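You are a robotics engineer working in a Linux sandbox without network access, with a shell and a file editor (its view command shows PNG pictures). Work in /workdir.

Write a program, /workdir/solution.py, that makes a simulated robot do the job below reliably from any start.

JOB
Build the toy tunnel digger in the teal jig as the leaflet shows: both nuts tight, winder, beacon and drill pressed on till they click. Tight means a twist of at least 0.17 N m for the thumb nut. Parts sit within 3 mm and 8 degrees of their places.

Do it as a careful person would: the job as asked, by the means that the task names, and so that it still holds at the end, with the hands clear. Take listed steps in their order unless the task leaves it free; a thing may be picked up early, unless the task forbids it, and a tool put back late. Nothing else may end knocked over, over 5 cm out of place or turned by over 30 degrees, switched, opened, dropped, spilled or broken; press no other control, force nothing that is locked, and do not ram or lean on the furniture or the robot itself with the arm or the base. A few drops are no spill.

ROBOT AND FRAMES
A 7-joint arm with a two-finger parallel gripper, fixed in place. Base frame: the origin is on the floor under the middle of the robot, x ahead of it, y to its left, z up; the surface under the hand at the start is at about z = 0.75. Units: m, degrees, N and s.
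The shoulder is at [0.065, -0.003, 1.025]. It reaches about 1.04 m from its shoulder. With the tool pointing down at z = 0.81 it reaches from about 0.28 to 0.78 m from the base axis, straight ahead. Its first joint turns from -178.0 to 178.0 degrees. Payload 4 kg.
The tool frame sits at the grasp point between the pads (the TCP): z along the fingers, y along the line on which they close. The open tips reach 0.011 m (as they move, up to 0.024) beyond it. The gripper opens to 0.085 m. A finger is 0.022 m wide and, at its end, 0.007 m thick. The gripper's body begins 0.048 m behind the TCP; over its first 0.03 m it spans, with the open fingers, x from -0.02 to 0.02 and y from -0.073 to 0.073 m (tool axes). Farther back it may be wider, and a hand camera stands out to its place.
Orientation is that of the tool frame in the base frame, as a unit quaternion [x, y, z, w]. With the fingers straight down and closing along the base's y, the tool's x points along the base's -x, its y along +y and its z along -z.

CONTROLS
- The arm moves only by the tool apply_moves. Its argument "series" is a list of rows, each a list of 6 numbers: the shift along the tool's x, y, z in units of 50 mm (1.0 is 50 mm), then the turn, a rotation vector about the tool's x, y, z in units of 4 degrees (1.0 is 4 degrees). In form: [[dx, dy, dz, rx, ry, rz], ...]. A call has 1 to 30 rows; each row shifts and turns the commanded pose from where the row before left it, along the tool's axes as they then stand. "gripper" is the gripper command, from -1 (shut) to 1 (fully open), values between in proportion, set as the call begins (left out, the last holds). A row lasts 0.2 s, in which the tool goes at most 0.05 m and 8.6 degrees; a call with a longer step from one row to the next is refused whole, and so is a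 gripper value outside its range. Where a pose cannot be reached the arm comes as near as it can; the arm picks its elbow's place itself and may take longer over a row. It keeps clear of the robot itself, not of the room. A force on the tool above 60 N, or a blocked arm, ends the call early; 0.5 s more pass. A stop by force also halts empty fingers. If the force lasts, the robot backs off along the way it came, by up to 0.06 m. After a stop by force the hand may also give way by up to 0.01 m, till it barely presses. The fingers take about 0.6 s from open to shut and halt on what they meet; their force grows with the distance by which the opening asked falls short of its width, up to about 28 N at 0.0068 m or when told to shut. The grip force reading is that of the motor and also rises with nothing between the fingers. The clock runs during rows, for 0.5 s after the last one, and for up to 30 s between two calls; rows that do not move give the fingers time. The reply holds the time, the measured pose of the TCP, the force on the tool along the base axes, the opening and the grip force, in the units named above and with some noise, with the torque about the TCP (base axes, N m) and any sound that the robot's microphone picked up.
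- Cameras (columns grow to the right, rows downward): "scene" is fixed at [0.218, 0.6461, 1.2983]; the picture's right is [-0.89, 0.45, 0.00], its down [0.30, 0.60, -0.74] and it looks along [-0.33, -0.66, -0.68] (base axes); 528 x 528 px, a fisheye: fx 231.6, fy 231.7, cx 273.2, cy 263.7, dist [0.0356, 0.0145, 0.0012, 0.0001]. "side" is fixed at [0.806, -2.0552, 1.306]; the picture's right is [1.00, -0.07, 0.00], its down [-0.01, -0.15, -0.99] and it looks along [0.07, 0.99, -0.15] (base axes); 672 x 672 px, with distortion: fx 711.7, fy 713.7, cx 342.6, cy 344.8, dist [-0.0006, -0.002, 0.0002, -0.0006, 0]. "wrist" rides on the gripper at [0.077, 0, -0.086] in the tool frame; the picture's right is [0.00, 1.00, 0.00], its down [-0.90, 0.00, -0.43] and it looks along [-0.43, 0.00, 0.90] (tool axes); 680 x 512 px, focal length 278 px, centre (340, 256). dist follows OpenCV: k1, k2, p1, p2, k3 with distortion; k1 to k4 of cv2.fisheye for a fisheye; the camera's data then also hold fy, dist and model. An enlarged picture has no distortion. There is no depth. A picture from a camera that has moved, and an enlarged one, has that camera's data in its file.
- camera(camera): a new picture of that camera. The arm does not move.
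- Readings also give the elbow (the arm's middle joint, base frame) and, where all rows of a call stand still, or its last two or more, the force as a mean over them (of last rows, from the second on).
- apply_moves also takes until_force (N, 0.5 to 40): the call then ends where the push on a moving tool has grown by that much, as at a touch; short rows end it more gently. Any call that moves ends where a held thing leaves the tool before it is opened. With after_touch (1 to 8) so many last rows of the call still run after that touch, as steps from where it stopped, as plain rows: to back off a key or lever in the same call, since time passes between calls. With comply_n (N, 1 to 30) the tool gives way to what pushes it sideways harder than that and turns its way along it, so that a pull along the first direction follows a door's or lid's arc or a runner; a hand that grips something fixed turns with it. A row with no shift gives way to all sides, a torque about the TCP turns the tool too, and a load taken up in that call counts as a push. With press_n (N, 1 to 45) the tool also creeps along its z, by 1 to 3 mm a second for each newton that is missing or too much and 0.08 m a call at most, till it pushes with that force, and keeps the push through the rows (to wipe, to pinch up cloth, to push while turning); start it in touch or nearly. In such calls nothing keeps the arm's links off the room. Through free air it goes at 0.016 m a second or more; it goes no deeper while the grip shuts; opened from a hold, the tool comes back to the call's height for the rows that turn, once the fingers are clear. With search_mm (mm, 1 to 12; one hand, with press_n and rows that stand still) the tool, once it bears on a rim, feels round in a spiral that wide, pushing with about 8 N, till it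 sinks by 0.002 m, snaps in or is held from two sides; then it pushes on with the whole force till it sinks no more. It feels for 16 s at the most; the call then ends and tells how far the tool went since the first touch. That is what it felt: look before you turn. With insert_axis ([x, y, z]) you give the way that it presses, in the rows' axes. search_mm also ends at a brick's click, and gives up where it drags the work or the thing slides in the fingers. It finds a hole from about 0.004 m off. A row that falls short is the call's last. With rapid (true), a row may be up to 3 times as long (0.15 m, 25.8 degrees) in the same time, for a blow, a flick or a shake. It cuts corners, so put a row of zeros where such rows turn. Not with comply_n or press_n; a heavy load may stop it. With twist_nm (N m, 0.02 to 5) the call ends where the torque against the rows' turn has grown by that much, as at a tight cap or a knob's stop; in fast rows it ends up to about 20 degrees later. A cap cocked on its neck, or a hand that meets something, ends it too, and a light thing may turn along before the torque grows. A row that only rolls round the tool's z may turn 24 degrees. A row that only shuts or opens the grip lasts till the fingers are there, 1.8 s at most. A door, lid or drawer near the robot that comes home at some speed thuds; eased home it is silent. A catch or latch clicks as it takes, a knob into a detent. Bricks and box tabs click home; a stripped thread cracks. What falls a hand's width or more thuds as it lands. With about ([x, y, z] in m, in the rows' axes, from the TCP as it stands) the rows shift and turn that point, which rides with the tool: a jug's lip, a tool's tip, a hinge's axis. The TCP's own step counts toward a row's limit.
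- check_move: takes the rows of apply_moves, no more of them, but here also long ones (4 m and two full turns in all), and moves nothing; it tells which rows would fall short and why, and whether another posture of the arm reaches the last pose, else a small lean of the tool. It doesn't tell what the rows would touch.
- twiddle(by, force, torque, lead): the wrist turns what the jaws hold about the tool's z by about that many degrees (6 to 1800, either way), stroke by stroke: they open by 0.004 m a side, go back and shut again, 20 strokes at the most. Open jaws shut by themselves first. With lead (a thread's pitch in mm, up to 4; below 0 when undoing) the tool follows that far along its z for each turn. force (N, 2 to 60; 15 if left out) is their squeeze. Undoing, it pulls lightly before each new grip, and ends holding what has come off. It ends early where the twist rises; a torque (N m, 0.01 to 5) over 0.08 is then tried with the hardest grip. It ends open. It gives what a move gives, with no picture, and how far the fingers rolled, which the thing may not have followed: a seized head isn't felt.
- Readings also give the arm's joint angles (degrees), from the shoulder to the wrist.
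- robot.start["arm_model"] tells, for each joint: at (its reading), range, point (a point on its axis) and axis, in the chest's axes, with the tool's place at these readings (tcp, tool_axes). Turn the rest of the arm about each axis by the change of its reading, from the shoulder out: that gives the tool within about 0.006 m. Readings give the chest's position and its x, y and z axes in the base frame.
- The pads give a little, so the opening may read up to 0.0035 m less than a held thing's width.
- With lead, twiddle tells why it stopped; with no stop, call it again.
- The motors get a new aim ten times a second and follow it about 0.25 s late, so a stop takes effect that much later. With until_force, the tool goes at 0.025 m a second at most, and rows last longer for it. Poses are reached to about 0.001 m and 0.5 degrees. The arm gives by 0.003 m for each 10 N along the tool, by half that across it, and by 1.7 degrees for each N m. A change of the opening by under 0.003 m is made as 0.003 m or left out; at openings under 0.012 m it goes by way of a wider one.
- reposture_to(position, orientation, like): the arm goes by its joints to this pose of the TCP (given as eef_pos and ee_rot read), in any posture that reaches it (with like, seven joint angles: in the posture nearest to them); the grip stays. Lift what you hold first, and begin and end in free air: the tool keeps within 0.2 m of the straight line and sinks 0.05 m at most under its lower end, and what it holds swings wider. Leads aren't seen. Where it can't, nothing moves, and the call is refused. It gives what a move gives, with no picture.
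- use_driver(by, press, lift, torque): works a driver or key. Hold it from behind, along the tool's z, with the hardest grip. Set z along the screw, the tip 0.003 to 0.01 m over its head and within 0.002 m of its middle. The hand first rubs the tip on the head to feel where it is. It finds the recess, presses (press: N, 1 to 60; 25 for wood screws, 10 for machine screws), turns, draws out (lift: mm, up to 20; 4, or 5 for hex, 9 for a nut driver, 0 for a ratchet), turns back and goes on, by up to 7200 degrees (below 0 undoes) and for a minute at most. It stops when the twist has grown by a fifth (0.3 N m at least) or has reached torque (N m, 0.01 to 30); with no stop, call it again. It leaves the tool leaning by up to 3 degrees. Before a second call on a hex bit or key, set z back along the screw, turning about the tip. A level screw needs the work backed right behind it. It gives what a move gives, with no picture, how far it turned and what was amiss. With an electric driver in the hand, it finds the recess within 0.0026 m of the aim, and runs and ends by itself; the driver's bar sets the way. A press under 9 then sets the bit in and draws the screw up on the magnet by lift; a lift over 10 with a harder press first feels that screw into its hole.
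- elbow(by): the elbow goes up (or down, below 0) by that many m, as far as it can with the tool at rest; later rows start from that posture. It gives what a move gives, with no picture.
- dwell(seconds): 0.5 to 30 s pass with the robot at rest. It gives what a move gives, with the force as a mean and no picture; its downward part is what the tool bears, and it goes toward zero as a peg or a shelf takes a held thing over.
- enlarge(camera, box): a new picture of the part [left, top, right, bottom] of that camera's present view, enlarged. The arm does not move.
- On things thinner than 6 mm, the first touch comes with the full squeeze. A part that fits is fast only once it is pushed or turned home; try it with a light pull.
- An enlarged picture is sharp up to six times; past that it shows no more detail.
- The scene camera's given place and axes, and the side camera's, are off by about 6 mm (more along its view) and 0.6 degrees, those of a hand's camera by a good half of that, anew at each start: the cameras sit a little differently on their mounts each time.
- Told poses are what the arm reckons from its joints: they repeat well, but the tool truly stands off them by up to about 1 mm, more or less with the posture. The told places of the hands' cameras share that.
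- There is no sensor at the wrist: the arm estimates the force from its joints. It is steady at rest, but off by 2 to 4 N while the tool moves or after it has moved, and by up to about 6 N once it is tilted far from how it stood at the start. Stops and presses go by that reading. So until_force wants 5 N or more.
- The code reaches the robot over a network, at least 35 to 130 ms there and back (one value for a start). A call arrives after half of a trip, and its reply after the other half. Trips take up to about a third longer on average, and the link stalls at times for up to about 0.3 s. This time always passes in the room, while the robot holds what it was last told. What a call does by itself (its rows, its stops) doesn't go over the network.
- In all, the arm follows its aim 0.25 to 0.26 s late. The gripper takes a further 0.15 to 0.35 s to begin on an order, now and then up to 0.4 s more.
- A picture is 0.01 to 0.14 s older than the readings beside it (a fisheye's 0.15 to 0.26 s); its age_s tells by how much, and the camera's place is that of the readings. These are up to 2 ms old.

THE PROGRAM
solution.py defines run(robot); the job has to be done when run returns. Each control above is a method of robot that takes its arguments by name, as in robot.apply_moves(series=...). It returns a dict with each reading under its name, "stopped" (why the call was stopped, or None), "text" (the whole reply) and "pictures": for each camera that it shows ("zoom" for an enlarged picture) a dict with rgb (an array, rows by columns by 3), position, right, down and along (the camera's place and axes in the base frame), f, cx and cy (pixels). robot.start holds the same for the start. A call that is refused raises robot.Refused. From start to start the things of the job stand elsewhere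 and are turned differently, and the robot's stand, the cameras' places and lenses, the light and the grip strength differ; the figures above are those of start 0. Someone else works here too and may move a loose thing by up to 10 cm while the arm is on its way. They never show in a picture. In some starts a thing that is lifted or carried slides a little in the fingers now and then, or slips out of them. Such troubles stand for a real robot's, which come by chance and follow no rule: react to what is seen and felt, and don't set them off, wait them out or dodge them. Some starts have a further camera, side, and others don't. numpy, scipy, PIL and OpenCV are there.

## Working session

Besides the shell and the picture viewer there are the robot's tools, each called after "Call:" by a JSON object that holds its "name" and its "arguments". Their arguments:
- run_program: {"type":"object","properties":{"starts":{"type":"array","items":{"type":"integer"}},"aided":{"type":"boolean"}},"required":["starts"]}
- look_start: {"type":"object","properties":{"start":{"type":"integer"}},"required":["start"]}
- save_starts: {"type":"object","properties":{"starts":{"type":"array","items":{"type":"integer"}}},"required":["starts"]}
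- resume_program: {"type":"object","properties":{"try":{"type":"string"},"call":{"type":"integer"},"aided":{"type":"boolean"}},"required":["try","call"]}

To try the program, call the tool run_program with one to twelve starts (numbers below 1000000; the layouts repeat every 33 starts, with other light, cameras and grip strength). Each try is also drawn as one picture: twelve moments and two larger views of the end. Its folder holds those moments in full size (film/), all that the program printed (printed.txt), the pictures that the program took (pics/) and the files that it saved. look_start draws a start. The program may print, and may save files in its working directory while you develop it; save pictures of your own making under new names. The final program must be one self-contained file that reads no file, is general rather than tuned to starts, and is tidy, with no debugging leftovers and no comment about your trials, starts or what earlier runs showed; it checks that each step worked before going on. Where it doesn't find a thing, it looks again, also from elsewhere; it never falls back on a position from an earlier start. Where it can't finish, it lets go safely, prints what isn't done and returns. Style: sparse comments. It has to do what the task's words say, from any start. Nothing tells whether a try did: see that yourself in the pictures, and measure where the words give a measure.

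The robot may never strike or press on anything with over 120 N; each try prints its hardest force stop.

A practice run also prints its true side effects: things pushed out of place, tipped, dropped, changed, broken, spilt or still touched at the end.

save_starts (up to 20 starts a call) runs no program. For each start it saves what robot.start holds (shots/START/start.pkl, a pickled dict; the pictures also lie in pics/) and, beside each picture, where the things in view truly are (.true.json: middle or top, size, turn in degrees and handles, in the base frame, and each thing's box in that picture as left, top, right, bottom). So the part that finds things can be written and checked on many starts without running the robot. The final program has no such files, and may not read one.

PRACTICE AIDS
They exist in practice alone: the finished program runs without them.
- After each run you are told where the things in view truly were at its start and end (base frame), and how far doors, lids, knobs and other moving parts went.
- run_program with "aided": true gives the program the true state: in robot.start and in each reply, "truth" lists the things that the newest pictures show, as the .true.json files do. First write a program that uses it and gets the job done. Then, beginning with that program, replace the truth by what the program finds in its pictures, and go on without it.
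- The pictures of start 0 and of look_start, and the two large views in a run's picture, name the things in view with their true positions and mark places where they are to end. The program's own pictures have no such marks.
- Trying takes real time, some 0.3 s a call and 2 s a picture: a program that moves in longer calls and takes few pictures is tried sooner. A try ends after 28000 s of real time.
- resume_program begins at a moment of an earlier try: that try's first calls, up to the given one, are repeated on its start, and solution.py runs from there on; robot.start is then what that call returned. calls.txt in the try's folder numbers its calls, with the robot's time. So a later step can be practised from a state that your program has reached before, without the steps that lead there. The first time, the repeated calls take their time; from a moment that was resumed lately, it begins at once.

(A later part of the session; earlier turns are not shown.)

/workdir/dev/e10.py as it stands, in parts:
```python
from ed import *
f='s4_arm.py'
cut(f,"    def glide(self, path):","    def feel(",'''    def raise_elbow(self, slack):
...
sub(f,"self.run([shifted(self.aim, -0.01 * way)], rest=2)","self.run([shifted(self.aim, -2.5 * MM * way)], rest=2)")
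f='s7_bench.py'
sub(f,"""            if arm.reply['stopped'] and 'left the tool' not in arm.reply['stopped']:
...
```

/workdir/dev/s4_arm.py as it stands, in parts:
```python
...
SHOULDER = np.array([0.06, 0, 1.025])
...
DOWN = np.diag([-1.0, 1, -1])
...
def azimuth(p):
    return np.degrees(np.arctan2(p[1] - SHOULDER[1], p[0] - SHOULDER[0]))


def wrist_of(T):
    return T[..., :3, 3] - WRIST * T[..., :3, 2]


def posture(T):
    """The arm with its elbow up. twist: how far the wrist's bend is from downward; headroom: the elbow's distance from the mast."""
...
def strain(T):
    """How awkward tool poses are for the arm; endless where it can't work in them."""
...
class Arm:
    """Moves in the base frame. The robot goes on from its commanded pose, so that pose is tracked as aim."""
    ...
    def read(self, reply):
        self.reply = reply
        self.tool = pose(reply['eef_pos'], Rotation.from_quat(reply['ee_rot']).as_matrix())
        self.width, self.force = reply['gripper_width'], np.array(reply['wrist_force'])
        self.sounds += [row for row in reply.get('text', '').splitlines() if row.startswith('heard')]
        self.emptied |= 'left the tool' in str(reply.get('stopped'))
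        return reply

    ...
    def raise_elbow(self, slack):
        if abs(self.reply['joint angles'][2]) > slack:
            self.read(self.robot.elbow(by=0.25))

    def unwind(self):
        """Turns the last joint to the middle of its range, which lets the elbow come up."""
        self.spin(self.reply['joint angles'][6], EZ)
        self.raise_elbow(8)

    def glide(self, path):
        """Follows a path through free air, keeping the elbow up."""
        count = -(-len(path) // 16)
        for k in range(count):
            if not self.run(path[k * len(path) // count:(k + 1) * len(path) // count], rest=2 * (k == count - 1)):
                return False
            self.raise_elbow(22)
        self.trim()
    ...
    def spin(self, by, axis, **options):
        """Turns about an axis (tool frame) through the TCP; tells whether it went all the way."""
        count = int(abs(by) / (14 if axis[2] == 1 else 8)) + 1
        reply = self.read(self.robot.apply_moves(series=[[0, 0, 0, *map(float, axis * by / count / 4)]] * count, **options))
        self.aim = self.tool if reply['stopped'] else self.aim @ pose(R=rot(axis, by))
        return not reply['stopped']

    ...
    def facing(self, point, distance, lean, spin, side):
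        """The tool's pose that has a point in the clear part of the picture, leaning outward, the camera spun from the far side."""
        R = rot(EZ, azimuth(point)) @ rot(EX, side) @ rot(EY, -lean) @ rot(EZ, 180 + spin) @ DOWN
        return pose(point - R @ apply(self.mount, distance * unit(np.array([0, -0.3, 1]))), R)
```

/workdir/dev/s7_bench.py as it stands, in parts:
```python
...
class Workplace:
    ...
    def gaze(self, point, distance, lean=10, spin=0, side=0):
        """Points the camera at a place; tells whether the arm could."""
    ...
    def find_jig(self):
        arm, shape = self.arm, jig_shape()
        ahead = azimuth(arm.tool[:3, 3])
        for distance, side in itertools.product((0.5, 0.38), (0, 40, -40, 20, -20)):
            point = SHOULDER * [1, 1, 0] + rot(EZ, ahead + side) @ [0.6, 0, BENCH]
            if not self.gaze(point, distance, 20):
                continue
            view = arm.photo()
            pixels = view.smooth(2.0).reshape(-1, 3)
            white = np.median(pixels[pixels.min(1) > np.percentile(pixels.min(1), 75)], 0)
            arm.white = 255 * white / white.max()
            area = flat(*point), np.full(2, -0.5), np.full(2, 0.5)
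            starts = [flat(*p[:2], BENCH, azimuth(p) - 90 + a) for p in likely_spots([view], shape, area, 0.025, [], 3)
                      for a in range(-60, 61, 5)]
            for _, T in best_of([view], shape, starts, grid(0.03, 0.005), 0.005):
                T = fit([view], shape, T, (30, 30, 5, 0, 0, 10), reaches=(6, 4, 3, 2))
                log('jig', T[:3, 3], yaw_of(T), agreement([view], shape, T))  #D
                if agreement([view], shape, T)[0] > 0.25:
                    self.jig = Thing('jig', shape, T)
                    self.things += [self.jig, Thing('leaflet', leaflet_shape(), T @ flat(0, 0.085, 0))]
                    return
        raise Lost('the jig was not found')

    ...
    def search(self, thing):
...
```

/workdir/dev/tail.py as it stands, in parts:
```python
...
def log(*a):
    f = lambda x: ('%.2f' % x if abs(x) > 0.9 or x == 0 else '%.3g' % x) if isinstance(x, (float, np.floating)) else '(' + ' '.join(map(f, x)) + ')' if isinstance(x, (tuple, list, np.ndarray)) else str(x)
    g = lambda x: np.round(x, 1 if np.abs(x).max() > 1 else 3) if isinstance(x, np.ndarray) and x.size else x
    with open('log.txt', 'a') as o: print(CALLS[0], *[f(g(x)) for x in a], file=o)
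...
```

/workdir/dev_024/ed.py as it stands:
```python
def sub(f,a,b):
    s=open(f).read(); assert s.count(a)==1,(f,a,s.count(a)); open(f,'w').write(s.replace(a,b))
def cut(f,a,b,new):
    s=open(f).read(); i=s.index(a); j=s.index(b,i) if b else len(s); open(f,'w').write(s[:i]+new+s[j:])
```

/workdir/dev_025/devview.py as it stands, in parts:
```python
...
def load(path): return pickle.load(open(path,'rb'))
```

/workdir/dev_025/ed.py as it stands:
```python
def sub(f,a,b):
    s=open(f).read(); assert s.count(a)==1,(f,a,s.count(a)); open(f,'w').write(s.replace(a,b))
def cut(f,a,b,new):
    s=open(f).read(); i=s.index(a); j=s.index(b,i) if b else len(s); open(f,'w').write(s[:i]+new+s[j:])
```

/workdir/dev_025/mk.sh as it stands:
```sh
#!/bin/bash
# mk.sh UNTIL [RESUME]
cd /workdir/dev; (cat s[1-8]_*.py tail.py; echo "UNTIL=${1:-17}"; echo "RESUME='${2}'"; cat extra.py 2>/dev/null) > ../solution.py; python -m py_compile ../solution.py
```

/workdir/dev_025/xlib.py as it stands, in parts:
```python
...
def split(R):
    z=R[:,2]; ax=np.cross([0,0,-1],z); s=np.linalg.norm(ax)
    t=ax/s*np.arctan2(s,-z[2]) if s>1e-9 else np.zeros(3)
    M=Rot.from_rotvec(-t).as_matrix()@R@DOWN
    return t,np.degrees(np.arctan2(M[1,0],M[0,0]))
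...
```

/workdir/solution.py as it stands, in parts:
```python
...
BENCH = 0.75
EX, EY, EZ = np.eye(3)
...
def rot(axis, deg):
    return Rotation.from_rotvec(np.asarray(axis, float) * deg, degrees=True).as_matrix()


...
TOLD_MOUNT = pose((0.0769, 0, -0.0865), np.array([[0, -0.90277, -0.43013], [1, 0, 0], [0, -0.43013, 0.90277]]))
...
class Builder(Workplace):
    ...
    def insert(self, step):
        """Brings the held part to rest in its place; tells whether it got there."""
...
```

```bash
cd /workdir/dev; sed -n 1,10p ../runs/026_start32/replies.txt | cut -c1-1200; cat > t30.py <<'E'
import pickle, numpy as np, json, glob
np.set_printoptions(precision=2, suppress=True, linewidth=200)
for s in range(33):
    st = pickle.load(open(f'/workdir/shots/{s}/start.pkl','rb'))
    p = np.array(st['eef_pos'])
    jig=None
    for f in glob.glob(f'/workdir/shots/{s}/pics/*.true.json'):
        d=json.load(open(f))
        items = d if isinstance(d,list) else d.get('things', d)
        for it in (items if isinstance(items,list) else items.values()):
            if 'jig' in str(it.get('name','')): jig=it
    j = jig and (jig.get('middle') or jig.get('top'))
    az=lambda p: round(np.degrees(np.arctan2(p[1],p[0]-0.06)))
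    print(s, p, az(p), round(np.hypot(p[0]-.06,p[1]),2), np.array(st['joint angles']).round(), np.array(st['chest position']), j and (az(j), round(np.hypot(j[0]-.06,j[1]),2)))
E
python t30.py
```

```text
1 apply_moves {'series': 6} {'stopped': None, 'clock': 2.8, 'eef_pos': [-0.0259, 0.3753, 1.1011], 'ee_rot': [0.599, 0.801, -0.001, 0.0], 'wrist_force': [1.2, 2.3, 0.4], 'torque': [-0.37, 0.07, 0.04], 'gripper_width': 0.0853, 'grasp_force': 0.1, 'joint angles': [89.4, 10.8, -16.4, 84.8, 2.9, 85.0, 0.6], 'elbow': [0.0661, 0.0769, 1.438], "joints allow a turn about the tool's z of": [0.0, -30.0]} "clock: 2.8\neef_pos: [-0.0259, 0.3753, 1.1011]\nee_rot: [0.599, 0.801, -0.001, 0.0]\nwrist_force: [1.2, 2.3, 0.4]\ntorque: [-0.37, 0.07, 0.04]\ngripper_width: 0.0853\ngrasp_force: 0.1\njoint angles: [89.4, 10.8, -16.4, 84.8, 2.9, 85.0, 0.6]\nelbow: [0.0661, 0.0769, 1.438]\njoints allow a turn about the tool's z of: [0.0, -30.0]\nchest position: [-0.0, -0.0001, 1.0248]\nchest axes: [[1.0, 0.0, 0.0], [0.0, 1.0, 0.0], [0.0, 0.0, 1.0]]"
2 elbow {'by': 0.25} {'stopped': None, 'clock': 3.6, 'eef_pos': [-0.026, 0.3753, 1.1012], 'ee_rot': [0.598, 0.802, -0.001, 0.0], 'wrist_force': [1.1, 2.2, 0.4], 'torque': [-0.36, 0.08, 0.02], 'gripper_width': 0.0853, 'grasp_force': 0.1, 'joint angles': [89.4, 10.8, -16.5, 84.8, 2.9, 85.0, 0.8], 'elbow': [0.0661, 0.0769, 1.438], 'out of reach, approached as far as the arm can': 'row 1'} 'clock: 3.6\neef_pos: [-0.026, 0.3753, 1.1012]\nee_rot: [0.598, 0.802, -0.001, 0.0]\nwrist_force: [1.1, 2.2, 0.4]\ntorque: [-0.36, 0.08, 0.02]\ngripper_width: 0.0853\ngrasp_force: 0.1\njoint angles: [89.4, 10.8, -16.5, 84.8, 2.9, 85.0, 0.8]\nelbow: [0.0661, 0.0769, 1.438]\nout of reach, approached as far as the arm can: row 1\nchest position: [-0.0, -0.0001, 1.0248]\nchest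 axes: [[1.0, 0.0, 0.0], [0.0, 1.0, 0.0], [0.0, 0.0, 1.0]]'
3 apply_moves {'series': 12} {'stopped': None, 'clock': 6.1, 'eef_pos': [-0.0198, 0.3514, 1.0847], 'ee_rot': [0.601, 0.767, 0.143, -0.174], 'wrist_force': [0.4, -0.3, 0.5], 'torque': [-0.18, 0.06, 0.08], 'gripper_width': 0.0853, 'grasp_force': 0.0, 'joint angles': [81.9, -11.2, -16.3, 114.4, -6.2, 50.5, 8.1], 'elbow': [0.054, -0.0831, 1.437], 'out of reach, approached as far as the arm can': "row 9 (row 9: the arm would meet the robot's body; short by 0.004 m and 3.0 degrees)", "joints allow a turn about the tool's z of": [150.0, -30.0]} "clock: 6.1\neef_pos: [-0.0198, 0.3514, 1.0847]\nee_rot: [0.601, 0.767, 0.143, -0.174]\nwrist_force: [0.4, -0.3, 0.5]\ntorque: [-0.18, 0.06, 0.08]\ngripper_width: 0.0853\ngrasp_force: 0.0\njoint angles: [81.9, -11.2, -16.3, 114.4, -6.2, 50.5, 8.1]\nelbow: [0.054, -0.0831, 1.437]\nout of reach, approached as far as the arm can: row 9 (row 9: the arm would meet the robot's body; short by 0.004 m and 3.0 degrees)\njoints allow a turn about the tool's z of: [150.0, -30.0]\nchest position: [-0.0, -0.0002, 1.0248]\nchest axes: [[1.0, 0.0, 0.0], [0.0, 1.0, 0.0001], [0.0, -0.0001, 1.0]]"
4 elbow {'by': 0.25} {'stopped': None, 'clock': 7.0, 'eef_pos': [-0.0203, 0.3518, 1.0851], 'ee_rot': [0.6, 0.767, 0.143, -0.175], 'wrist_force': [0.7, -0.5, 0.9], 'torque': [-0.19, 0.08, 0.04], 'gripper_width': 0.0853, 'grasp_force': 0.0, 'joint angles': [82.0, -11.2, -16.3, 114.4, -6.2, 50.4, 8.1], 'elbow': [0.054, -0.0831, 1.437], 'out of reach, approached as far as the arm can': 'row 1'} 'clock: 7.0\neef_pos: [-0.0203, 0.3518, 1.0851]\nee_rot: [0.6, 0.767, 0.143, -0.175]\nwrist_force: [0.7, -0.5, 0.9]\ntorque: [-0.19, 0.08, 0.04]\ngripper_width: 0.0853\ngrasp_force: 0.0\njoint angles: [82.0, -11.2, -16.3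, 114.4, -6.2, 50.4, 8.1]\nelbow: [0.054, -0.0831, 1.437]\nout of reach, approached as far as the arm can: row 1\nchest position: [-0.0, -0.0001, 1.0248]\nchest axes: [[1.0, 0.0, 0.0], [0.0, 1.0, 0.0], [0.0, 0.0, 1.0]]'
5 apply_moves {'series': 4} {'stopped': None, 'clock': 7.8, 'eef_pos': [-0.0203, 0.3518, 1.085], 'ee_rot': [0.6, 0.767, 0.143, -0.175], 'wrist_force': [0.6, -0.5, 0.8], 'torque': [-0.18, 0.06, 0.04], 'gripper_width': 0.0853, 'grasp_force': 0.1, 'joint angles': [82.0, -11.2, -16.3, 114.4, -6.2, 50.4, 8.1], 'elbow': [0.054, -0.0831, 1.437], 'out of reach, approached as far as the arm can': "row 1 (row 1: the arm would meet the robot's body; short by 0.003 m and 5.0 degrees)", "joints allow a turn about the tool's z of": [150.0, -30.0]} "clock: 7.8\neef_pos: [-0.0203, 0.3518, 1.085]\nee_rot: [0.6, 0.767, 0.143, -0.175]\nwrist_force: [0.6, -0.5, 0.8]\ntorque: [-0.18, 0.06, 0.04]\ngripper_width: 0.0853\ngrasp_force: 0.1\njoint angles: [82.0, -11.2, -16.3, 114.4, -6.2, 50.4, 8.1]\nelbow: [0.054, -0.0831, 1.437]\nout of reach, approached as far as the arm can: row 1 (row 1: the arm would meet the robot's body; short by 0.003 m and 5.0 degrees)\njoints allow a turn about the tool's z of: [150.0, -30.0]\nchest position: [-0.0, -0.0001, 1.0248]\nchest axes: [[1.0, 0.0, 0.0], [0.0, 1.0, 0.0], [0.0, 0.0, 1.0]]"
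6 elbow {'by': 0.25} {'stopped': None, 'clock': 8.6, 'eef_pos': [-0.0203, 0.3518, 1.085], 'ee_rot': [0.6, 0.767, 0.143, -0.175], 'wrist_force': [0.6, -0.4, 0.9], 'torque': [-0.19, 0.05, 0.04], 'gripper_width': 0.0853, 'grasp_force': 0.1, 'joint angles': [82.0, -11.2, -16.3, 114.4, -6.2, 50.4, 8.1], 'elbow': [0.054, -0.0831, 1.437], 'out of reach, approached as far as the arm can': 'row 1'} 'clock: 8.6\neef_pos: [-0.0203, 0.3518, 1.085]\nee_rot: [0.6, 0.767, 0.143, -0.175]\nwrist_force: [0.6, -0.4, 0.9]\ntorque: [-0.19, 0.05, 0.04]\ngripper_width: 0.0853\ngrasp_force: 0.1\njoint angles: [82.0, -11.2, -16.3, 114.4, -6.2, 50.4, 8.1]\nelbow: [0.054, -0.0831, 1.437]\nout of reach, approached as far as the arm can: row 1\nchest position: [-0.0, -0.0001, 1.0248]\nchest axes: [[1.0, 0.0, 0.0], [0.0, 1.0, 0.0], [0.0, 0.0, 1.0]]'
7 apply_moves {'series': 4} {'stopped': None, 'clock': 9.4, 'eef_pos': [-0.0203, 0.3518, 1.085], 'ee_rot': [0.6, 0.767, 0.143, -0.175], 'wrist_force': [0.6, -0.4, 0.8], 'torque': [-0.2, 0.06, 0.04], 'gripper_width': 0.0853, 'grasp_force': 0.1, 'joint angles': [82.0, -11.2, -16.3, 114.4, -6.2, 50.4, 8.1], 'elbow': [0.054, -0.0831, 1.437], 'out of reach, approached as far as the arm can': "row 1 (row 1: the arm would meet the robot's body; short by 0.003 m and 5.0 degrees)", "joints allow a turn about the tool's z of": [150.0, -30.0]} "clock: 9.4\neef_pos: [-0.0203, 0.3518, 1.085]\nee_rot: [0.6, 0.767, 0.143, -0.175]\nwrist_force: [0.6, -0.4, 0.8]\ntorque: [-0.2, 0.06, 0.04]\ngripper_width: 0.0853\ngrasp_force: 0.1\njoint angles: [82.0, -11.2, -16.3, 114.4, -6.2, 50.4, 8.1]\nelbow: [0.054, -0.0831, 1.437]\nout of reach, approached as far as the arm can: row 1 (row 1: the arm would meet the robot's body; short by 0.003 m and 5.0 degrees)\njoints allow a turn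 about the tool's z of: [150.0, -30.0]\nchest position: [-0.0, -0.0001, 1.0248]\nchest axes: [[1.0, 0.0, 0.0], [0.0, 1.0, 0.0], [0.0, 0.0, 1.0]]"
8 elbow {'by': 0.25} {'stopped': None, 'clock': 10.3, 'eef_pos': [-0.0203, 0.3518, 1.085], 'ee_rot': [0.6, 0.767, 0.143, -0.175], 'wrist_force': [0.6, -0.4, 0.8], 'torque': [-0.2, 0.05, 0.04], 'gripper_width': 0.0853, 'grasp_force': 0.0, 'joint angles': [82.0, -11.2, -16.3, 114.4, -6.2, 50.4, 8.1], 'elbow': [0.054, -0.0831, 1.437], 'out of reach, approached as far as the arm can': 'row 1'} 'clock: 10.3\neef_pos: [-0.0203, 0.3518, 1.085]\nee_rot: [0.6, 0.767, 0.143, -0.175]\nwrist_force: [0.6, -0.4, 0.8]\ntorque: [-0.2, 0.05, 0.04]\ngripper_width: 0.0853\ngrasp_force: 0.0\njoint angles: [82.0, -11.2, -16.3, 114.4, -6.2, 50.4, 8.1]\nelbow: [0.054, -0.0831, 1.437]\nout of reach, approached as far as the arm can: row 1\nchest position: [-0.0, -0.0001, 1.0248]\nchest axes: [[1.0, 0.0, 0.0], [0.0, 1.0, 0.0], [0.0, 0.0, 1.0]]'
9 apply_moves {'series': 12} {'stopped': None, 'clock': 12.1, 'eef_pos': [-0.045, 0.459, 1.1161], 'ee_rot': [0.614, 0.777, 0.088, -0.108], 'wrist_force': [2.0, 0.1, 0.0], 'torque': [-0.08, 0.03, 0.21], 'gripper_width': 0.0853, 'grasp_force': 0.1, 'joint angles': [85.2, 11.1, -22.1, 84.3, 5.6, 69.5, -4.2], 'elbow': [0.0719, 0.078, 1.4379], 'out of reach, approached as far as the arm can': "row 6 (row 6: the arm would meet the robot's body; short by 0.029 m and 1.0 degrees)", "joints allow a turn about the tool's z of": [30.0, 0.0]} "clock: 12.1\neef_pos: [-0.045, 0.459, 1.1161]\nee_rot: [0.614, 0.777, 0.088, -0.108]\nwrist_force: [2.0, 0.1, 0.0]\ntorque: [-0.08, 0.03, 0.21]\ngripper_width: 0.0853\ngrasp_force: 0.1\njoint angles: [85.2, 11.1, -22.1, 84.3, 5.6, 69.5, -4.2]\nelbow: [0.0719, 0.078, 1.4379]\nout of reach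, approached as far as the arm can: row 6 (row 6: the arm would meet the robot's body; short by 0.029 m and 1.0 degrees)\njoints allow a turn about the tool's z of: [30.0, 0.0]\nchest position: [-0.0, 0.0, 1.0248]\nchest axes: [[1.0, 0.0, 0.0], [0.0, 1.0, 0.0], [0.0, 0.0, 1.0]]"
10 elbow {'by': 0.25} {'stopped': None, 'clock': 13.0, 'eef_pos': [-0.0452, 0.4588, 1.1171], 'ee_rot': [0.614, 0.777, 0.089, -0.109], 'wrist_force': [1.7, 0.1, 0.1], 'torque': [-0.11, 0.05, 0.17], 'gripper_width': 0.0853, 'grasp_force': 0.0, 'joint angles': [85.1, 11.0, -22.1, 84.3, 5.6, 69.4, -4.2], 'elbow': [0.0718, 0.077, 1.438], 'out of reach, approached as far as the arm can': 'row 1'} 'clock: 13.0\neef_pos: [-0.0452, 0.4588, 1.1171]\nee_rot: [0.614, 0.777, 0.089, -0.109]\nwrist_force: [1.7, 0.1, 0.1]\ntorque: [-0.11, 0.05, 0.17]\ngripper_width: 0.0853\ngrasp_force: 0.0\njoint angles: [85.1, 11.0, -22.1, 84.3, 5.6, 69.4, -4.2]\nelbow: [0.0718, 0.077, 1.438]\nout of reach, approached as far as the arm can: row 1\nchest position: [-0.0, -0.0001, 1.0248]\nchest axes: [[1.0, 0.0, 0.0], [0.0, 1.0, 0.0], [0.0, 0.0, 1.0]]'
0 [0.28 0.39 1.  ] 61 0.45 [ 60.  21.  -1.  88.   0.  70. 119.] [-0.    0.    1.02] None
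1 [0.32 0.3  1.09] 49 0.39 [ 45.  11.  -5.  85.   1.  84. 130.] [-0.   -0.    1.02] None
2 [0.46 0.06 1.1 ] 9 0.4 [-40.  35. -88.  81.  35.  96. 136.] [-0.   -0.    1.02] None
3 [0.38 0.35 1.02] 48 0.48 [ 43.  24.  -7.  80.   3.  76. 129.] [ 0.   -0.    1.02] None
4 [0.5  0.05 1.06] 7 0.44 [-31.  29. -62.  80.  26.  86. 150.] [-0.   -0.    1.02] None
5 [0.41 0.32 1.09] 42 0.48 [ 41.  23.  -1.  70.   0.  88. 138.] [-0.    0.    1.02] None
6 [0.4  0.24 1.07] 35 0.41 [ 17.  16. -25.  85.   7.  80. 138.] [ 0.   -0.    1.02] None
7 [0.17 0.4  1.02] 75 0.41 [ 75.  15.   0.  92.   0.  72. 105.] [ 0.   -0.    1.02] None
8 [0.42 0.33 1.02] 42 0.48 [ 41.  25.  -1.  79.   0.  75. 138.] [-0.    0.    1.02] None
9 [0.4  0.23 1.08] 34 0.41 [ 14.  15. -26.  84.   7.  83. 140.] [ 0.   -0.    1.02] None
10 [0.27 0.37 1.11] 60 0.43 [ 61.  15.   2.  77.  -1.  88. 121.] [0.   0.   1.02] None
11 [ 0.54 -0.09  1.03] -10 0.48 [  15.   28.   42.   78.  -18.   81. -154.] [0.   0.   1.02] None
12 [0.16 0.43 1.03] 76 0.44 [ 76.  19.   0.  86.  -0.  74. 104.] [ 0.   -0.    1.02] None
13 [0.28 0.37 1.06] 60 0.43 [ 58.  16.  -2.  84.   1.  79. 120.] [-0.   -0.    1.02] None
14 [0.31 0.35 1.  ] 54 0.43 [ 53.  18.  -0.  92.   0.  69. 126.] [0.   0.   1.02] None
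15 [0.43 0.16 1.01] 24 0.4 [ -9.  20. -44.  94.  14.  71. 142.] [-0.    0.    1.02] None
16 [0.46 0.29 1.06] 36 0.49 [ 30.  26.  -9.  71.   4.  83. 141.] [-0.   -0.    1.02] None
17 [0.07 0.45 1.08] 89 0.45 [90. 19.  2. 78. -1. 83. 92.] [0.   0.   1.02] None
18 [0.3  0.31 1.05] 53 0.39 [ 52.  12.  -1.  92.   0.  76. 127.] [-0.    0.    1.02] None
19 [0.45 0.3  1.06] 38 0.49 [ 34.  26.  -6.  71.   2.  84. 140.] [-0.    0.    1.02] None
20 [ 0.45 -0.25  1.03] -33 0.46 [ -17.   23.   25.   82.   -9.   77. -138.] [-0.   -0.    1.02] None
21 [0.39 0.3  1.03] 42 0.44 [ 36.  20.  -8.  86.   3.  74. 136.] [-0.   -0.    1.02] None
22 [0.22 0.31 1.11] 62 0.34 [ 62.   4.  -0.  91.  -0.  85. 118.] [ 0.   -0.    1.02] None
23 [-0.04  0.46  1.02] 102 0.47 [ 95.  24. -11.  82.   5.  74.  74.] [-0.   -0.    1.02] None
24 [0.17 0.42 1.05] 76 0.43 [ 76.  18.   0.  84.  -0.  78. 105.] [-0.    0.    1.02] None
25 [0.35 0.3  1.03] 46 0.42 [ 40.  17.  -8.  89.   2.  74. 132.] [-0.   -0.    1.02] None
26 [0.51 0.16 1.01] 20 0.48 [ -4.  31. -41.  79.  20.  78. 144.] [ 0.   -0.    1.02] None
27 [ 0.45 -0.09  1.04] -12 0.4 [  13.   14.   34.   93.   -8.   75. -159.] [0.   0.   1.02] None
28 [0.04 0.46 1.03] 92 0.46 [91. 21. -2. 83.  1. 76. 87.] [-0.    0.    1.02] None
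29 [ 0.15 -0.43  1.02] -78 0.44 [ -77.   20.    2.   87.   -0.   73. -102.] [0.   0.   1.02] None
30 [0.12 0.36 1.11] 81 0.36 [80.  7. -1. 88.  0. 85. 99.] [ 0.   -0.    1.02] None
31 [0.32 0.33 1.09] 52 0.42 [ 51.  15.  -2.  81.   0.  84. 128.] [ 0.   -0.    1.02] None
32 [-0.03  0.38  1.1 ] 103 0.39 [ 87.  11. -19.  85.   4.  85.  74.] [-0.   -0.    1.02] None
```

```bash
cd /workdir/dev; cat > t30.py <<'E'
import pickle, numpy as np, json, glob, re
np.set_printoptions(precision=2, suppress=True, linewidth=200)
az=lambda p: round(np.degrees(np.arctan2(p[1],p[0]-0.06)))
for s in range(33):
    st = pickle.load(open(f'/workdir/shots/{s}/start.pkl','rb'))
    p = np.array(st['eef_pos'])
    j=None
    for f in sorted(glob.glob(f'/workdir/runs/*_start{s}/state*.pkl'))[::-1]:
        try:
            d=pickle.load(open(f,'rb')); j=d['things'][0][1]; break
        except Exception as e: pass
    print(s, az(p), round(np.hypot(p[0]-.06,p[1]),2), j is not None and (az(j[:3,3]), round(np.hypot(j[0,3]-.06,j[1,3]),2), j[:2,3], round(np.degrees(np.arctan2(j[1,0],j[0,0])))))
E
python t30.py; cat ../runs/026_start35/log.txt | cut -c1-200 | head -8; sed -n 1,3p ../runs/026_start35/replies.txt | cut -c1-600
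```

```text
0 61 0.45 (59, np.float64(0.65), array([0.4 , 0.56]), -45)
1 49 0.39 (58, np.float64(0.65), array([0.4 , 0.56]), -45)
2 9 0.4 (45, np.float64(0.58), array([0.47, 0.41]), -45)
3 48 0.48 (63, np.float64(0.66), array([0.36, 0.59]), -45)
4 7 0.44 (20, np.float64(0.6), array([0.63, 0.21]), -90)
5 42 0.48 (55, np.float64(0.59), array([0.4 , 0.48]), -45)
6 35 0.41 (45, np.float64(0.58), array([0.47, 0.41]), -45)
7 75 0.41 (54, np.float64(0.64), array([0.44, 0.52]), -45)
8 42 0.48 (55, np.float64(0.59), array([0.4 , 0.48]), -45)
9 34 0.41 (59, np.float64(0.65), array([0.4 , 0.56]), -45)
10 60 0.43 (26, np.float64(0.61), array([0.61, 0.27]), -45)
11 -10 0.48 (35, np.float64(0.59), array([0.54, 0.34]), -45)
12 76 0.44 (54, np.float64(0.64), array([0.44, 0.52]), -45)
13 60 0.43 False
14 54 0.43 (29, np.float64(0.55), array([0.54, 0.27]), -45)
15 24 0.4 (50, np.float64(0.64), array([0.47, 0.48]), -45)
16 36 0.49 (5, np.float64(0.67), array([0.73, 0.06]), -90)
17 89 0.45 (64, np.float64(0.62), array([0.33, 0.56]), -45)
18 53 0.39 (58, np.float64(0.7), array([0.43, 0.59]), -45)
19 38 0.49 (54, np.float64(0.64), array([0.44, 0.52]), -45)
20 -33 0.46 (12, np.float64(0.53), array([0.58, 0.11]), -90)
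21 42 0.44 (49, np.float64(0.68), array([0.51, 0.52]), -45)
22 62 0.34 False
23 102 0.47 (60, np.float64(0.6), array([0.36, 0.52]), -45)
24 76 0.43 (64, np.float64(0.62), array([0.33, 0.56]), -45)
25 46 0.42 (15, np.float64(0.64), array([0.68, 0.16]), -90)
26 20 0.48 (61, np.float64(0.55), array([0.33, 0.48]), -45)
27 -12 0.4 (29, np.float64(0.55), array([0.54, 0.27]), -45)
28 92 0.46 (64, np.float64(0.62), array([0.33, 0.56]), -45)
29 -78 0.44 (-39, np.float64(0.69), array([ 0.59, -0.43]), -135)
30 81 0.36 (55, np.float64(0.59), array([0.4 , 0.48]), -45)
31 52 0.42 False
32 103 0.39 (61, np.float64(0.55), array([0.33, 0.48]), -45)
2 unwound (146.10 -18.00 145.50 89.30 10.30 75.80 38.20)
5 jig (0.472 0.402 0.757) -44.55 (0.451 1782)
11 glide stopped None (0.0488 5.55) (175.10 -37.70 93.70 65.20 45.80 97.40 -29.30) ()
13 glide stopped None (0.048 5.63) (175.40 -37.70 93.80 64.90 45.80 97.60 -29.30) ()
15 glide stopped None (0.0471 5.07) (175.30 -37.60 93.60 65.10 45.70 97.50 -29.00) ()
22 glide stopped None (0.21 22.43) (175.50 -26.80 94.40 79.60 35.20 83.60 -28.20) ()
24 glide stopped None (0.209 22.40) (175.70 -26.80 94.60 79.40 35.10 83.80 -28.20) ()
26 glide stopped None (0.208 22.51) (175.60 -27.00 94.50 79.20 34.90 83.70 -28.20) ()
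1 apply_moves {'series': 11} {'stopped': None, 'clock': 3.0, 'eef_pos': [0.4805, -0.0403, 1.041], 'ee_rot': [0.941, 0.339, 0.002, -0.001], 'wrist_force': [0.5, 0.1, -0.1], 'torque': [-0.01, 0.11, -0.03], 'gripper_width': 0.0851, 'grasp_force': 0.0, 'joint angles': [130.0, -24.8, 118.1, 89.8, 22.1, 78.6, 25.6], 'elbow': [0.181, -0.1221, 1.4089], "joints allow a turn about the tool's z of": [220.0, -190.0]} "clock: 3.0\neef_pos: [0.4805, -0.0403, 1.041]\nee_rot: [0.941, 0.339, 0.002, -0.001]\nwrist_force: [0.5, 0.1, -0.1]\ntorque: [-0.01, 0.11, -0.03]\ngripper_width: 0.0851\ngrasp_force: 0.0\njo
2 elbow {'by': 0.25} {'stopped': None, 'clock': 4.7, 'eef_pos': [0.4806, -0.0403, 1.0413], 'ee_rot': [0.94, 0.341, 0.002, -0.001], 'wrist_force': [0.7, 0.5, 0.0], 'torque': [-0.17, 0.05, -0.03], 'gripper_width': 0.0851, 'grasp_force': 0.1, 'joint angles': [146.1, -18.0, 145.5, 89.3, 10.3, 75.8, 38.2], 'elbow': [0.1751, -0.0569, 1.426], 'out of reach, approached as far as the arm can': 'row 1'} 'clock: 4.7\neef_pos: [0.4806, -0.0403, 1.0413]\nee_rot: [0.94, 0.341, 0.002, -0.001]\nwrist_force: [0.7, 0.5, 0.0]\ntorque: [-0.17, 0.05, -0.03]\ngripper_width: 0.0851\ngrasp_force: 0.1\njoint angles: [
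3 apply_moves {'series': 9} {'stopped': None, 'clock': 7.1, 'eef_pos': [0.5174, -0.0446, 1.1328], 'ee_rot': [0.984, -0.048, 0.173, 0.008], 'wrist_force': [0.1, -0.3, -0.3], 'mean force': [0.25, -0.05, 0.03], 'torque': [0.07, 0.01, 0.2], 'gripper_width': 0.0851, 'grasp_force': 0.1, 'joint angles': [140.0, -5.6, 145.7, 89.2, 3.1, 66.3, 0.0], 'elbow': [0.099, -0.0109, 1.4439], "joints allow a turn about the tool's z of": [170.0, -180.0]} "clock: 7.1\neef_pos: [0.5174, -0.0446, 1.1328]\nee_rot: [0.984, -0.048, 0.173, 0.008]\nwrist_force: [0.1, -0.3, -0.3]\nmean force: [0.25, -0.05, 0.03]\ntorque: 
```

View /workdir/shots/32/pics/000_scene.png

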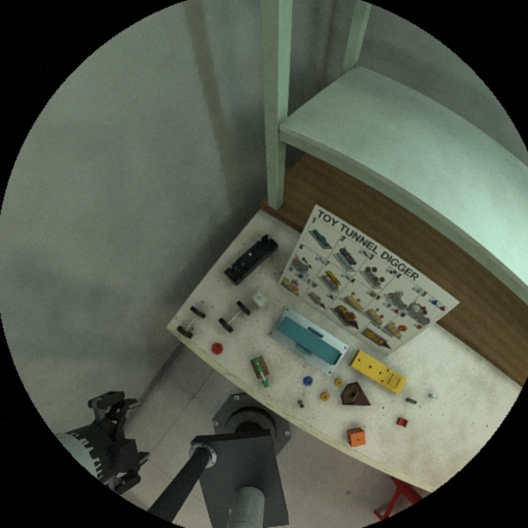

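```bash
cd /workdir/dev; cat > t31.py <<'E'
import glob, re, sys, numpy as np
np.set_printoptions(precision=0, suppress=True, linewidth=200)
for run in sys.argv[1:]:
  for d in sorted(glob.glob(f'/workdir/runs/{run}_start*')):
    J=[];N=[]
    for l in open(d+'/replies.txt'):
        m=re.search(r"'joint angles': (\[[^\]]*\])", l)
        if m: J.append(eval(m.group(1))); N.append(int(l.split()[0]))
    J=np.array(J); N=np.array(N); late=N>45
    gs=[l.split()[0] for l in open(d+'/log.txt') if 'glide stopped' in l]
    if late.any(): print(d[-12:], 'early j2min',J[~late,1].min(),'j3',np.abs(J[~late,2]).max(), '| late j2min', J[late,1].min(), 'j3', np.abs(J[late,2]).max(), 'j1', J[late,0].min(), J[late,0].max(), 'stops', gs[:12])
E
python t31.py 024 025; grep -n "def leaflet_shape" -A8 s2_models.py
```

```text
/024_start12 early j2min 5.5 j3 39.0 | late j2min 5.5 j3 40.8 j1 -6.5 111.7 stops []
/024_start17 early j2min 5.4 j3 40.2 | late j2min 27.4 j3 47.7 j1 -2.6 103.9 stops []
/024_start18 early j2min 5.4 j3 35.7 | late j2min 41.2 j3 139.2 j1 -13.5 80.0 stops ['351', '352', '353', '375', '376', '377', '401']
/024_start21 early j2min 5.3 j3 30.7 | late j2min 38.6 j3 49.0 j1 9.0 81.9 stops []
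/024_start24 early j2min 5.3 j3 34.8 | late j2min 28.5 j3 47.4 j1 23.7 87.7 stops []
/024_start25 early j2min 5.2 j3 38.9 | late j2min 29.6 j3 53.1 j1 -37.7 51.1 stops []
/024_start27 early j2min 5.4 j3 26.2 | late j2min 18.1 j3 39.2 j1 -37.2 96.3 stops ['57', '74', '203', '557']
/024_start28 early j2min 7.6 j3 33.2 | late j2min 24.8 j3 21.4 j1 33.1 127.6 stops ['147']
/024_start29 early j2min 5.8 j3 35.8 | late j2min 41.4 j3 47.3 j1 -74.9 -11.2 stops []
/024_start30 early j2min 5.3 j3 34.1 | late j2min 24.7 j3 42.3 j1 7.5 90.8 stops ['542', '543', '544', '545', '546']
s/024_start5 early j2min 5.2 j3 38.2 | late j2min 31.0 j3 33.9 j1 17.4 90.2 stops ['413', '532', '533', '534', '535']
/025_start12 early j2min 19.2 j3 38.2 | late j2min 35.6 j3 50.4 j1 5.7 86.9 stops []
/025_start18 early j2min 5.4 j3 35.7 | late j2min 39.6 j3 40.6 j1 -13.7 80.6 stops ['650']
/025_start27 early j2min 5.3 j3 26.5 | late j2min 29.8 j3 60.3 j1 -20.3 90.2 stops ['190', '680']
/025_start28 early j2min 18.9 j3 31.4 | late j2min 30.7 j3 48.4 j1 3.2 98.7 stops ['532']
/025_start32 early j2min -11.7 j3 36.5 | late j2min 24.9 j3 38.5 j1 9.7 91.2 stops ['2', '3', '4', '5']
/025_start35 early j2min -65.5 j3 56.3 | late j2min -68.7 j3 51.1 j1 134.7 142.3 stops ['1', '2', '3', '4', '5', '6', '7', '8', '9', '10', '11', '12']
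/025_start36 early j2min 19.0 j3 31.6 | late j2min 33.9 j3 53.0 j1 -7.1 91.6 stops ['478']
/025_start38 early j2min 19.2 j3 38.4 | late j2min 29.4 j3 38.2 j1 -9.4 89.6 stops []
/025_start42 early j2min 19.1 j3 30.8 | late j2min 31.3 j3 49.3 j1 -29.1 97.8 stops ['48', '531']
/025_start44 early j2min 5.5 j3 34.0 | late j2min 27.0 j3 41.1 j1 -4.3 72.5 stops []
/025_start49 early j2min 4.1 j3 42.9 | late j2min 33.9 j3 48.8 j1 -53.0 75.4 stops ['123', '439', '505']
/025_start56 early j2min 5.3 j3 37.5 | late j2min 29.7 j3 40.7 j1 18.6 101.7 stops []
52:def leaflet_shape():
53-    return Shape(paint('white', prism([(0, 0), (150, 260), (240, 0)], (-210, 210), 0)), pitch=5, skin=20)
54-
55-
56-def chassis_shape():
57-    walls = [prism([(10.4, a), (29.5 - 1.3 * p, a), (29.5, a + p), (29.5, b - q), (29.5 - 1.3 * q, b), (10.4, b)], (25.1, 28), 1)
58-             for a, b, p, q in ((-95, -69.8, 0, 1.9), (-62.2, 62.2, 1.9, 1.9), (69.8, 95, 1.9, 0))]
59-    walls += [box((-95, 95), (25.1, 28), (3, 10.4)), box((-52, -28), (16.8, 19.2), (3, 10.5))]
60-    body = [box((-95, 95), (-28, 28), (0, 3)), *mirrored([box((92.1, 95), (-25.1, 25.1), (3, 29.5))], 0)]
```

```bash
cd /workdir/dev; cat > e11.py <<'E'
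from ed import sub
sub('s4_arm.py', '''    def unwind(self):
        """Turns the last joint to the middle of its range, which lets the elbow come up."""
        self.spin(self.reply['joint angles'][6], EZ)
        self.raise_elbow(8)
''', '''    def unwind(self):
        """Goes by the joints to a posture with the elbow up and the last joint in the middle of its range."""
        heading = float(np.clip(azimuth(self.tool[:3, 3]), -65, 65))
        orientation = Rotation.from_matrix(rot(EZ, heading + 180) @ DOWN).as_quat().tolist()
        for out, up in ((0.44, 0.08), (0.48, 0.12), (0.4, 0.04)):
            with contextlib.suppress(self.robot.Refused):
                self.read(self.robot.reposture_to(position=(SHOULDER + rot(EZ, heading) @ [out, 0, up]).tolist(),
                                                  orientation=orientation, like=[heading, 18, 0, 78, 0, 84, 0]))
                break
        self.aim = self.tool
        self.raise_elbow(8)
''')
sub('s7_bench.py', '''            point = SHOULDER * [1, 1, 0] + rot(EZ, ahead + side) @ [0.6, 0, BENCH]
            if not self.gaze(point, distance, 20):''', '''            point = SHOULDER * [1, 1, 0] + rot(EZ, np.clip(ahead + side, -80, 80)) @ [0.6, 0, BENCH]
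            if not self.gaze(point, distance):''')
E
python e11.py; cat > t32.py <<'E'
import sys; sys.path.insert(0,'/workdir')
from solution import *
class A: mount=TOLD_MOUNT
for az in (0,40,65,80):
  for d in (0.5,0.38):
    for lean in (10,20):
        p=SHOULDER*[1,1,0]+rot(EZ,az)@[0.6,0,BENCH]
        T=Arm.facing(A,p,d,lean,0,0); w=wrist_of(T)-SHOULDER
        print(az,d,lean,(T[:3,3]).round(2), 'r',np.hypot(*(T[:3,3]-SHOULDER)[:2]).round(2), 'wrist', np.hypot(*w[:2]).round(2), w[2].round(2), np.round(posture(T),2), strain(T))
E
./mk.sh 0; python t32.py
```

```text
0 0.5 10 [0.59 0.   1.15] r 0.53 wrist 0.47 0.43 [ 0.64 87.95 -0.    0.    0.14] 0.16666666666666627
0 0.5 20 [0.52 0.   1.13] r 0.46 wrist 0.35 0.4 [ 0.53 66.32 -0.    0.    0.02] 0.3333333333333332
0 0.38 10 [0.59 0.   1.03] r 0.53 wrist 0.48 0.31 [ 0.57 66.57 -0.    0.    0.15] 0.16666666666666627
0 0.38 20 [0.54 0.   1.02] r 0.48 wrist 0.38 0.28 [ 0.47 45.61 -0.    0.    0.07] 0.3333333333333332
40 0.5 10 [0.46 0.34 1.15] r 0.53 wrist 0.47 0.43 [ 0.64 87.95 -0.    0.    0.12] 0.16666666666666627
40 0.5 20 [0.41 0.3  1.13] r 0.46 wrist 0.35 0.4 [ 0.53 66.32 -0.    0.    0.01] 0.33333333333333326
40 0.38 10 [0.47 0.34 1.03] r 0.53 wrist 0.48 0.31 [ 0.57 66.57 -0.    0.    0.13] 0.16666666666666627
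40 0.38 20 [0.43 0.31 1.02] r 0.48 wrist 0.38 0.28 [ 0.47 45.61 -0.    0.    0.05] 0.33333333333333326
65 0.5 10 [0.28 0.48 1.15] r 0.53 wrist 0.47 0.43 [ 0.64 87.95 -0.    0.    0.09] 0.16666666666666624
65 0.5 20 [0.25 0.42 1.13] r 0.46 wrist 0.35 0.4 [ 0.53 66.32 -0.    0.   -0.  ] inf
65 0.38 10 [0.28 0.48 1.03] r 0.53 wrist 0.48 0.31 [ 0.57 66.57 -0.    0.    0.09] 0.16666666666666624
65 0.38 20 [0.26 0.44 1.02] r 0.48 wrist 0.38 0.28 [ 0.47 45.61 -0.    0.    0.03] 0.33333333333333326
80 0.5 10 [0.15 0.52 1.15] r 0.53 wrist 0.47 0.43 [ 0.64 87.95 -0.    0.    0.06] 0.16666666666666627
80 0.5 20 [0.14 0.45 1.13] r 0.46 wrist 0.35 0.4 [ 0.53 66.32 -0.    0.   -0.01] inf
80 0.38 10 [0.15 0.52 1.03] r 0.53 wrist 0.48 0.31 [ 0.57 66.57 -0.    0.    0.07] 0.16666666666666627
80 0.38 20 [0.14 0.48 1.02] r 0.48 wrist 0.38 0.28 [ 0.47 45.61 -0.    0.    0.01] 0.33333333333333326
```

```bash
cd /workdir/dev; cat > e12.py <<'E'
from ed import sub
sub('s7_bench.py', '''        for distance, side in itertools.product((0.5, 0.38), (0, 40, -40, 20, -20)):
            point = SHOULDER * [1, 1, 0] + rot(EZ, np.clip(ahead + side, -80, 80)) @ [0.6, 0, BENCH]
            if not self.gaze(point, distance):''', '''        for distance, side in itertools.product((0.5, 0.38), (0, -22, 22, -40, 40)):
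            point = SHOULDER * [1, 1, 0] + rot(EZ, ahead + side) @ [0.6, 0, BENCH]
            if not self.gaze(point, distance, 14, 0, side):''')
E
python e12.py; cat > t32.py <<'E'
import sys; sys.path.insert(0,'/workdir')
from solution import *
class A: mount=TOLD_MOUNT
for az in (0,65):
  for d in (0.5,0.38):
    for side in (0,-22,22,-40,40):
        p=SHOULDER*[1,1,0]+rot(EZ,az+side)@[0.6,0,BENCH]
        T=Arm.facing(A,p,d,14,0,side); w=wrist_of(T)-SHOULDER
        print(az,d,side,(T[:3,3]).round(2), 'az', azimuth(T[:3,3]).round(), 'r',np.hypot(*(T[:3,3]-SHOULDER)[:2]).round(2), 'wrist', np.hypot(*w[:2]).round(2), w[2].round(2), np.round(posture(T),2), strain(T).round(2))
E
./mk.sh 0; python t32.py
```

```text
0 0.5 0 [0.56 0.   1.15] az 0.0 r 0.5 wrist 0.43 0.42 [ 0.6  78.75 -0.    0.    0.09] 0.23
0 0.5 -22 [ 0.58 -0.05  1.12] az -6.0 r 0.52 wrist 0.5 0.37 [  0.62  87.76 -29.57  25.89   0.16] 0.51
0 0.5 22 [0.58 0.05 1.12] az 6.0 r 0.52 wrist 0.5 0.37 [ 0.62 87.76 29.57 25.89  0.16] 0.51
0 0.5 -40 [ 0.61 -0.13  1.05] az -13.0 r 0.56 wrist 0.62 0.26 [  0.67 101.97 -39.13  38.23   0.3 ] 0.8
0 0.5 40 [0.61 0.13 1.05] az 13.0 r 0.56 wrist 0.62 0.26 [  0.67 101.97  39.13  38.23   0.3 ] 0.8
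0 0.38 0 [0.57 0.   1.03] az 0.0 r 0.51 wrist 0.44 0.3 [ 0.53 58.13 -0.    0.    0.11] 0.23
0 0.38 -22 [ 0.57 -0.1   1.01] az -11.0 r 0.52 wrist 0.49 0.26 [  0.55  67.77 -34.07  27.89   0.17] 0.52
0 0.38 22 [0.57 0.1  1.01] az 11.0 r 0.52 wrist 0.49 0.26 [ 0.55 67.77 34.07 27.89  0.17] 0.52
0 0.38 -40 [ 0.57 -0.19  0.96] az -21.0 r 0.54 wrist 0.57 0.17 [  0.6   82.52 -47.2   39.61   0.28] 0.82
0 0.38 40 [0.57 0.19 0.96] az 21.0 r 0.54 wrist 0.57 0.17 [ 0.6  82.52 47.2  39.61  0.28] 0.82
65 0.5 0 [0.27 0.45 1.15] az 65.0 r 0.5 wrist 0.43 0.42 [ 0.6  78.75 -0.    0.    0.04] 0.23
65 0.5 -22 [0.33 0.45 1.12] az 59.0 r 0.52 wrist 0.5 0.37 [  0.62  87.76 -29.57  25.89   0.09] 0.51
65 0.5 22 [0.23 0.49 1.12] az 71.0 r 0.52 wrist 0.5 0.37 [ 0.62 87.76 29.57 25.89  0.12] 0.51
65 0.5 -40 [0.41 0.44 1.05] az 52.0 r 0.56 wrist 0.62 0.26 [  0.67 101.97 -39.13  38.23   0.22] 0.8
65 0.5 40 [0.18 0.55 1.05] az 78.0 r 0.56 wrist 0.62 0.26 [  0.67 101.97  39.13  38.23   0.24] 0.8
65 0.38 0 [0.28 0.46 1.03] az 65.0 r 0.51 wrist 0.44 0.3 [ 0.53 58.13 -0.    0.    0.06] 0.23
65 0.38 -22 [0.36 0.42 1.01] az 54.0 r 0.52 wrist 0.49 0.26 [  0.55  67.77 -34.07  27.89   0.11] 0.52
65 0.38 22 [0.19 0.51 1.01] az 76.0 r 0.52 wrist 0.49 0.26 [ 0.55 67.77 34.07 27.89  0.12] 0.52
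65 0.38 -40 [0.45 0.38 0.96] az 44.0 r 0.54 wrist 0.57 0.17 [  0.6   82.52 -47.2   39.61   0.21] 0.82
65 0.38 40 [0.1  0.54 0.96] az 86.0 r 0.54 wrist 0.57 0.17 [ 0.6  82.52 47.2  39.61  0.21] 0.82
```

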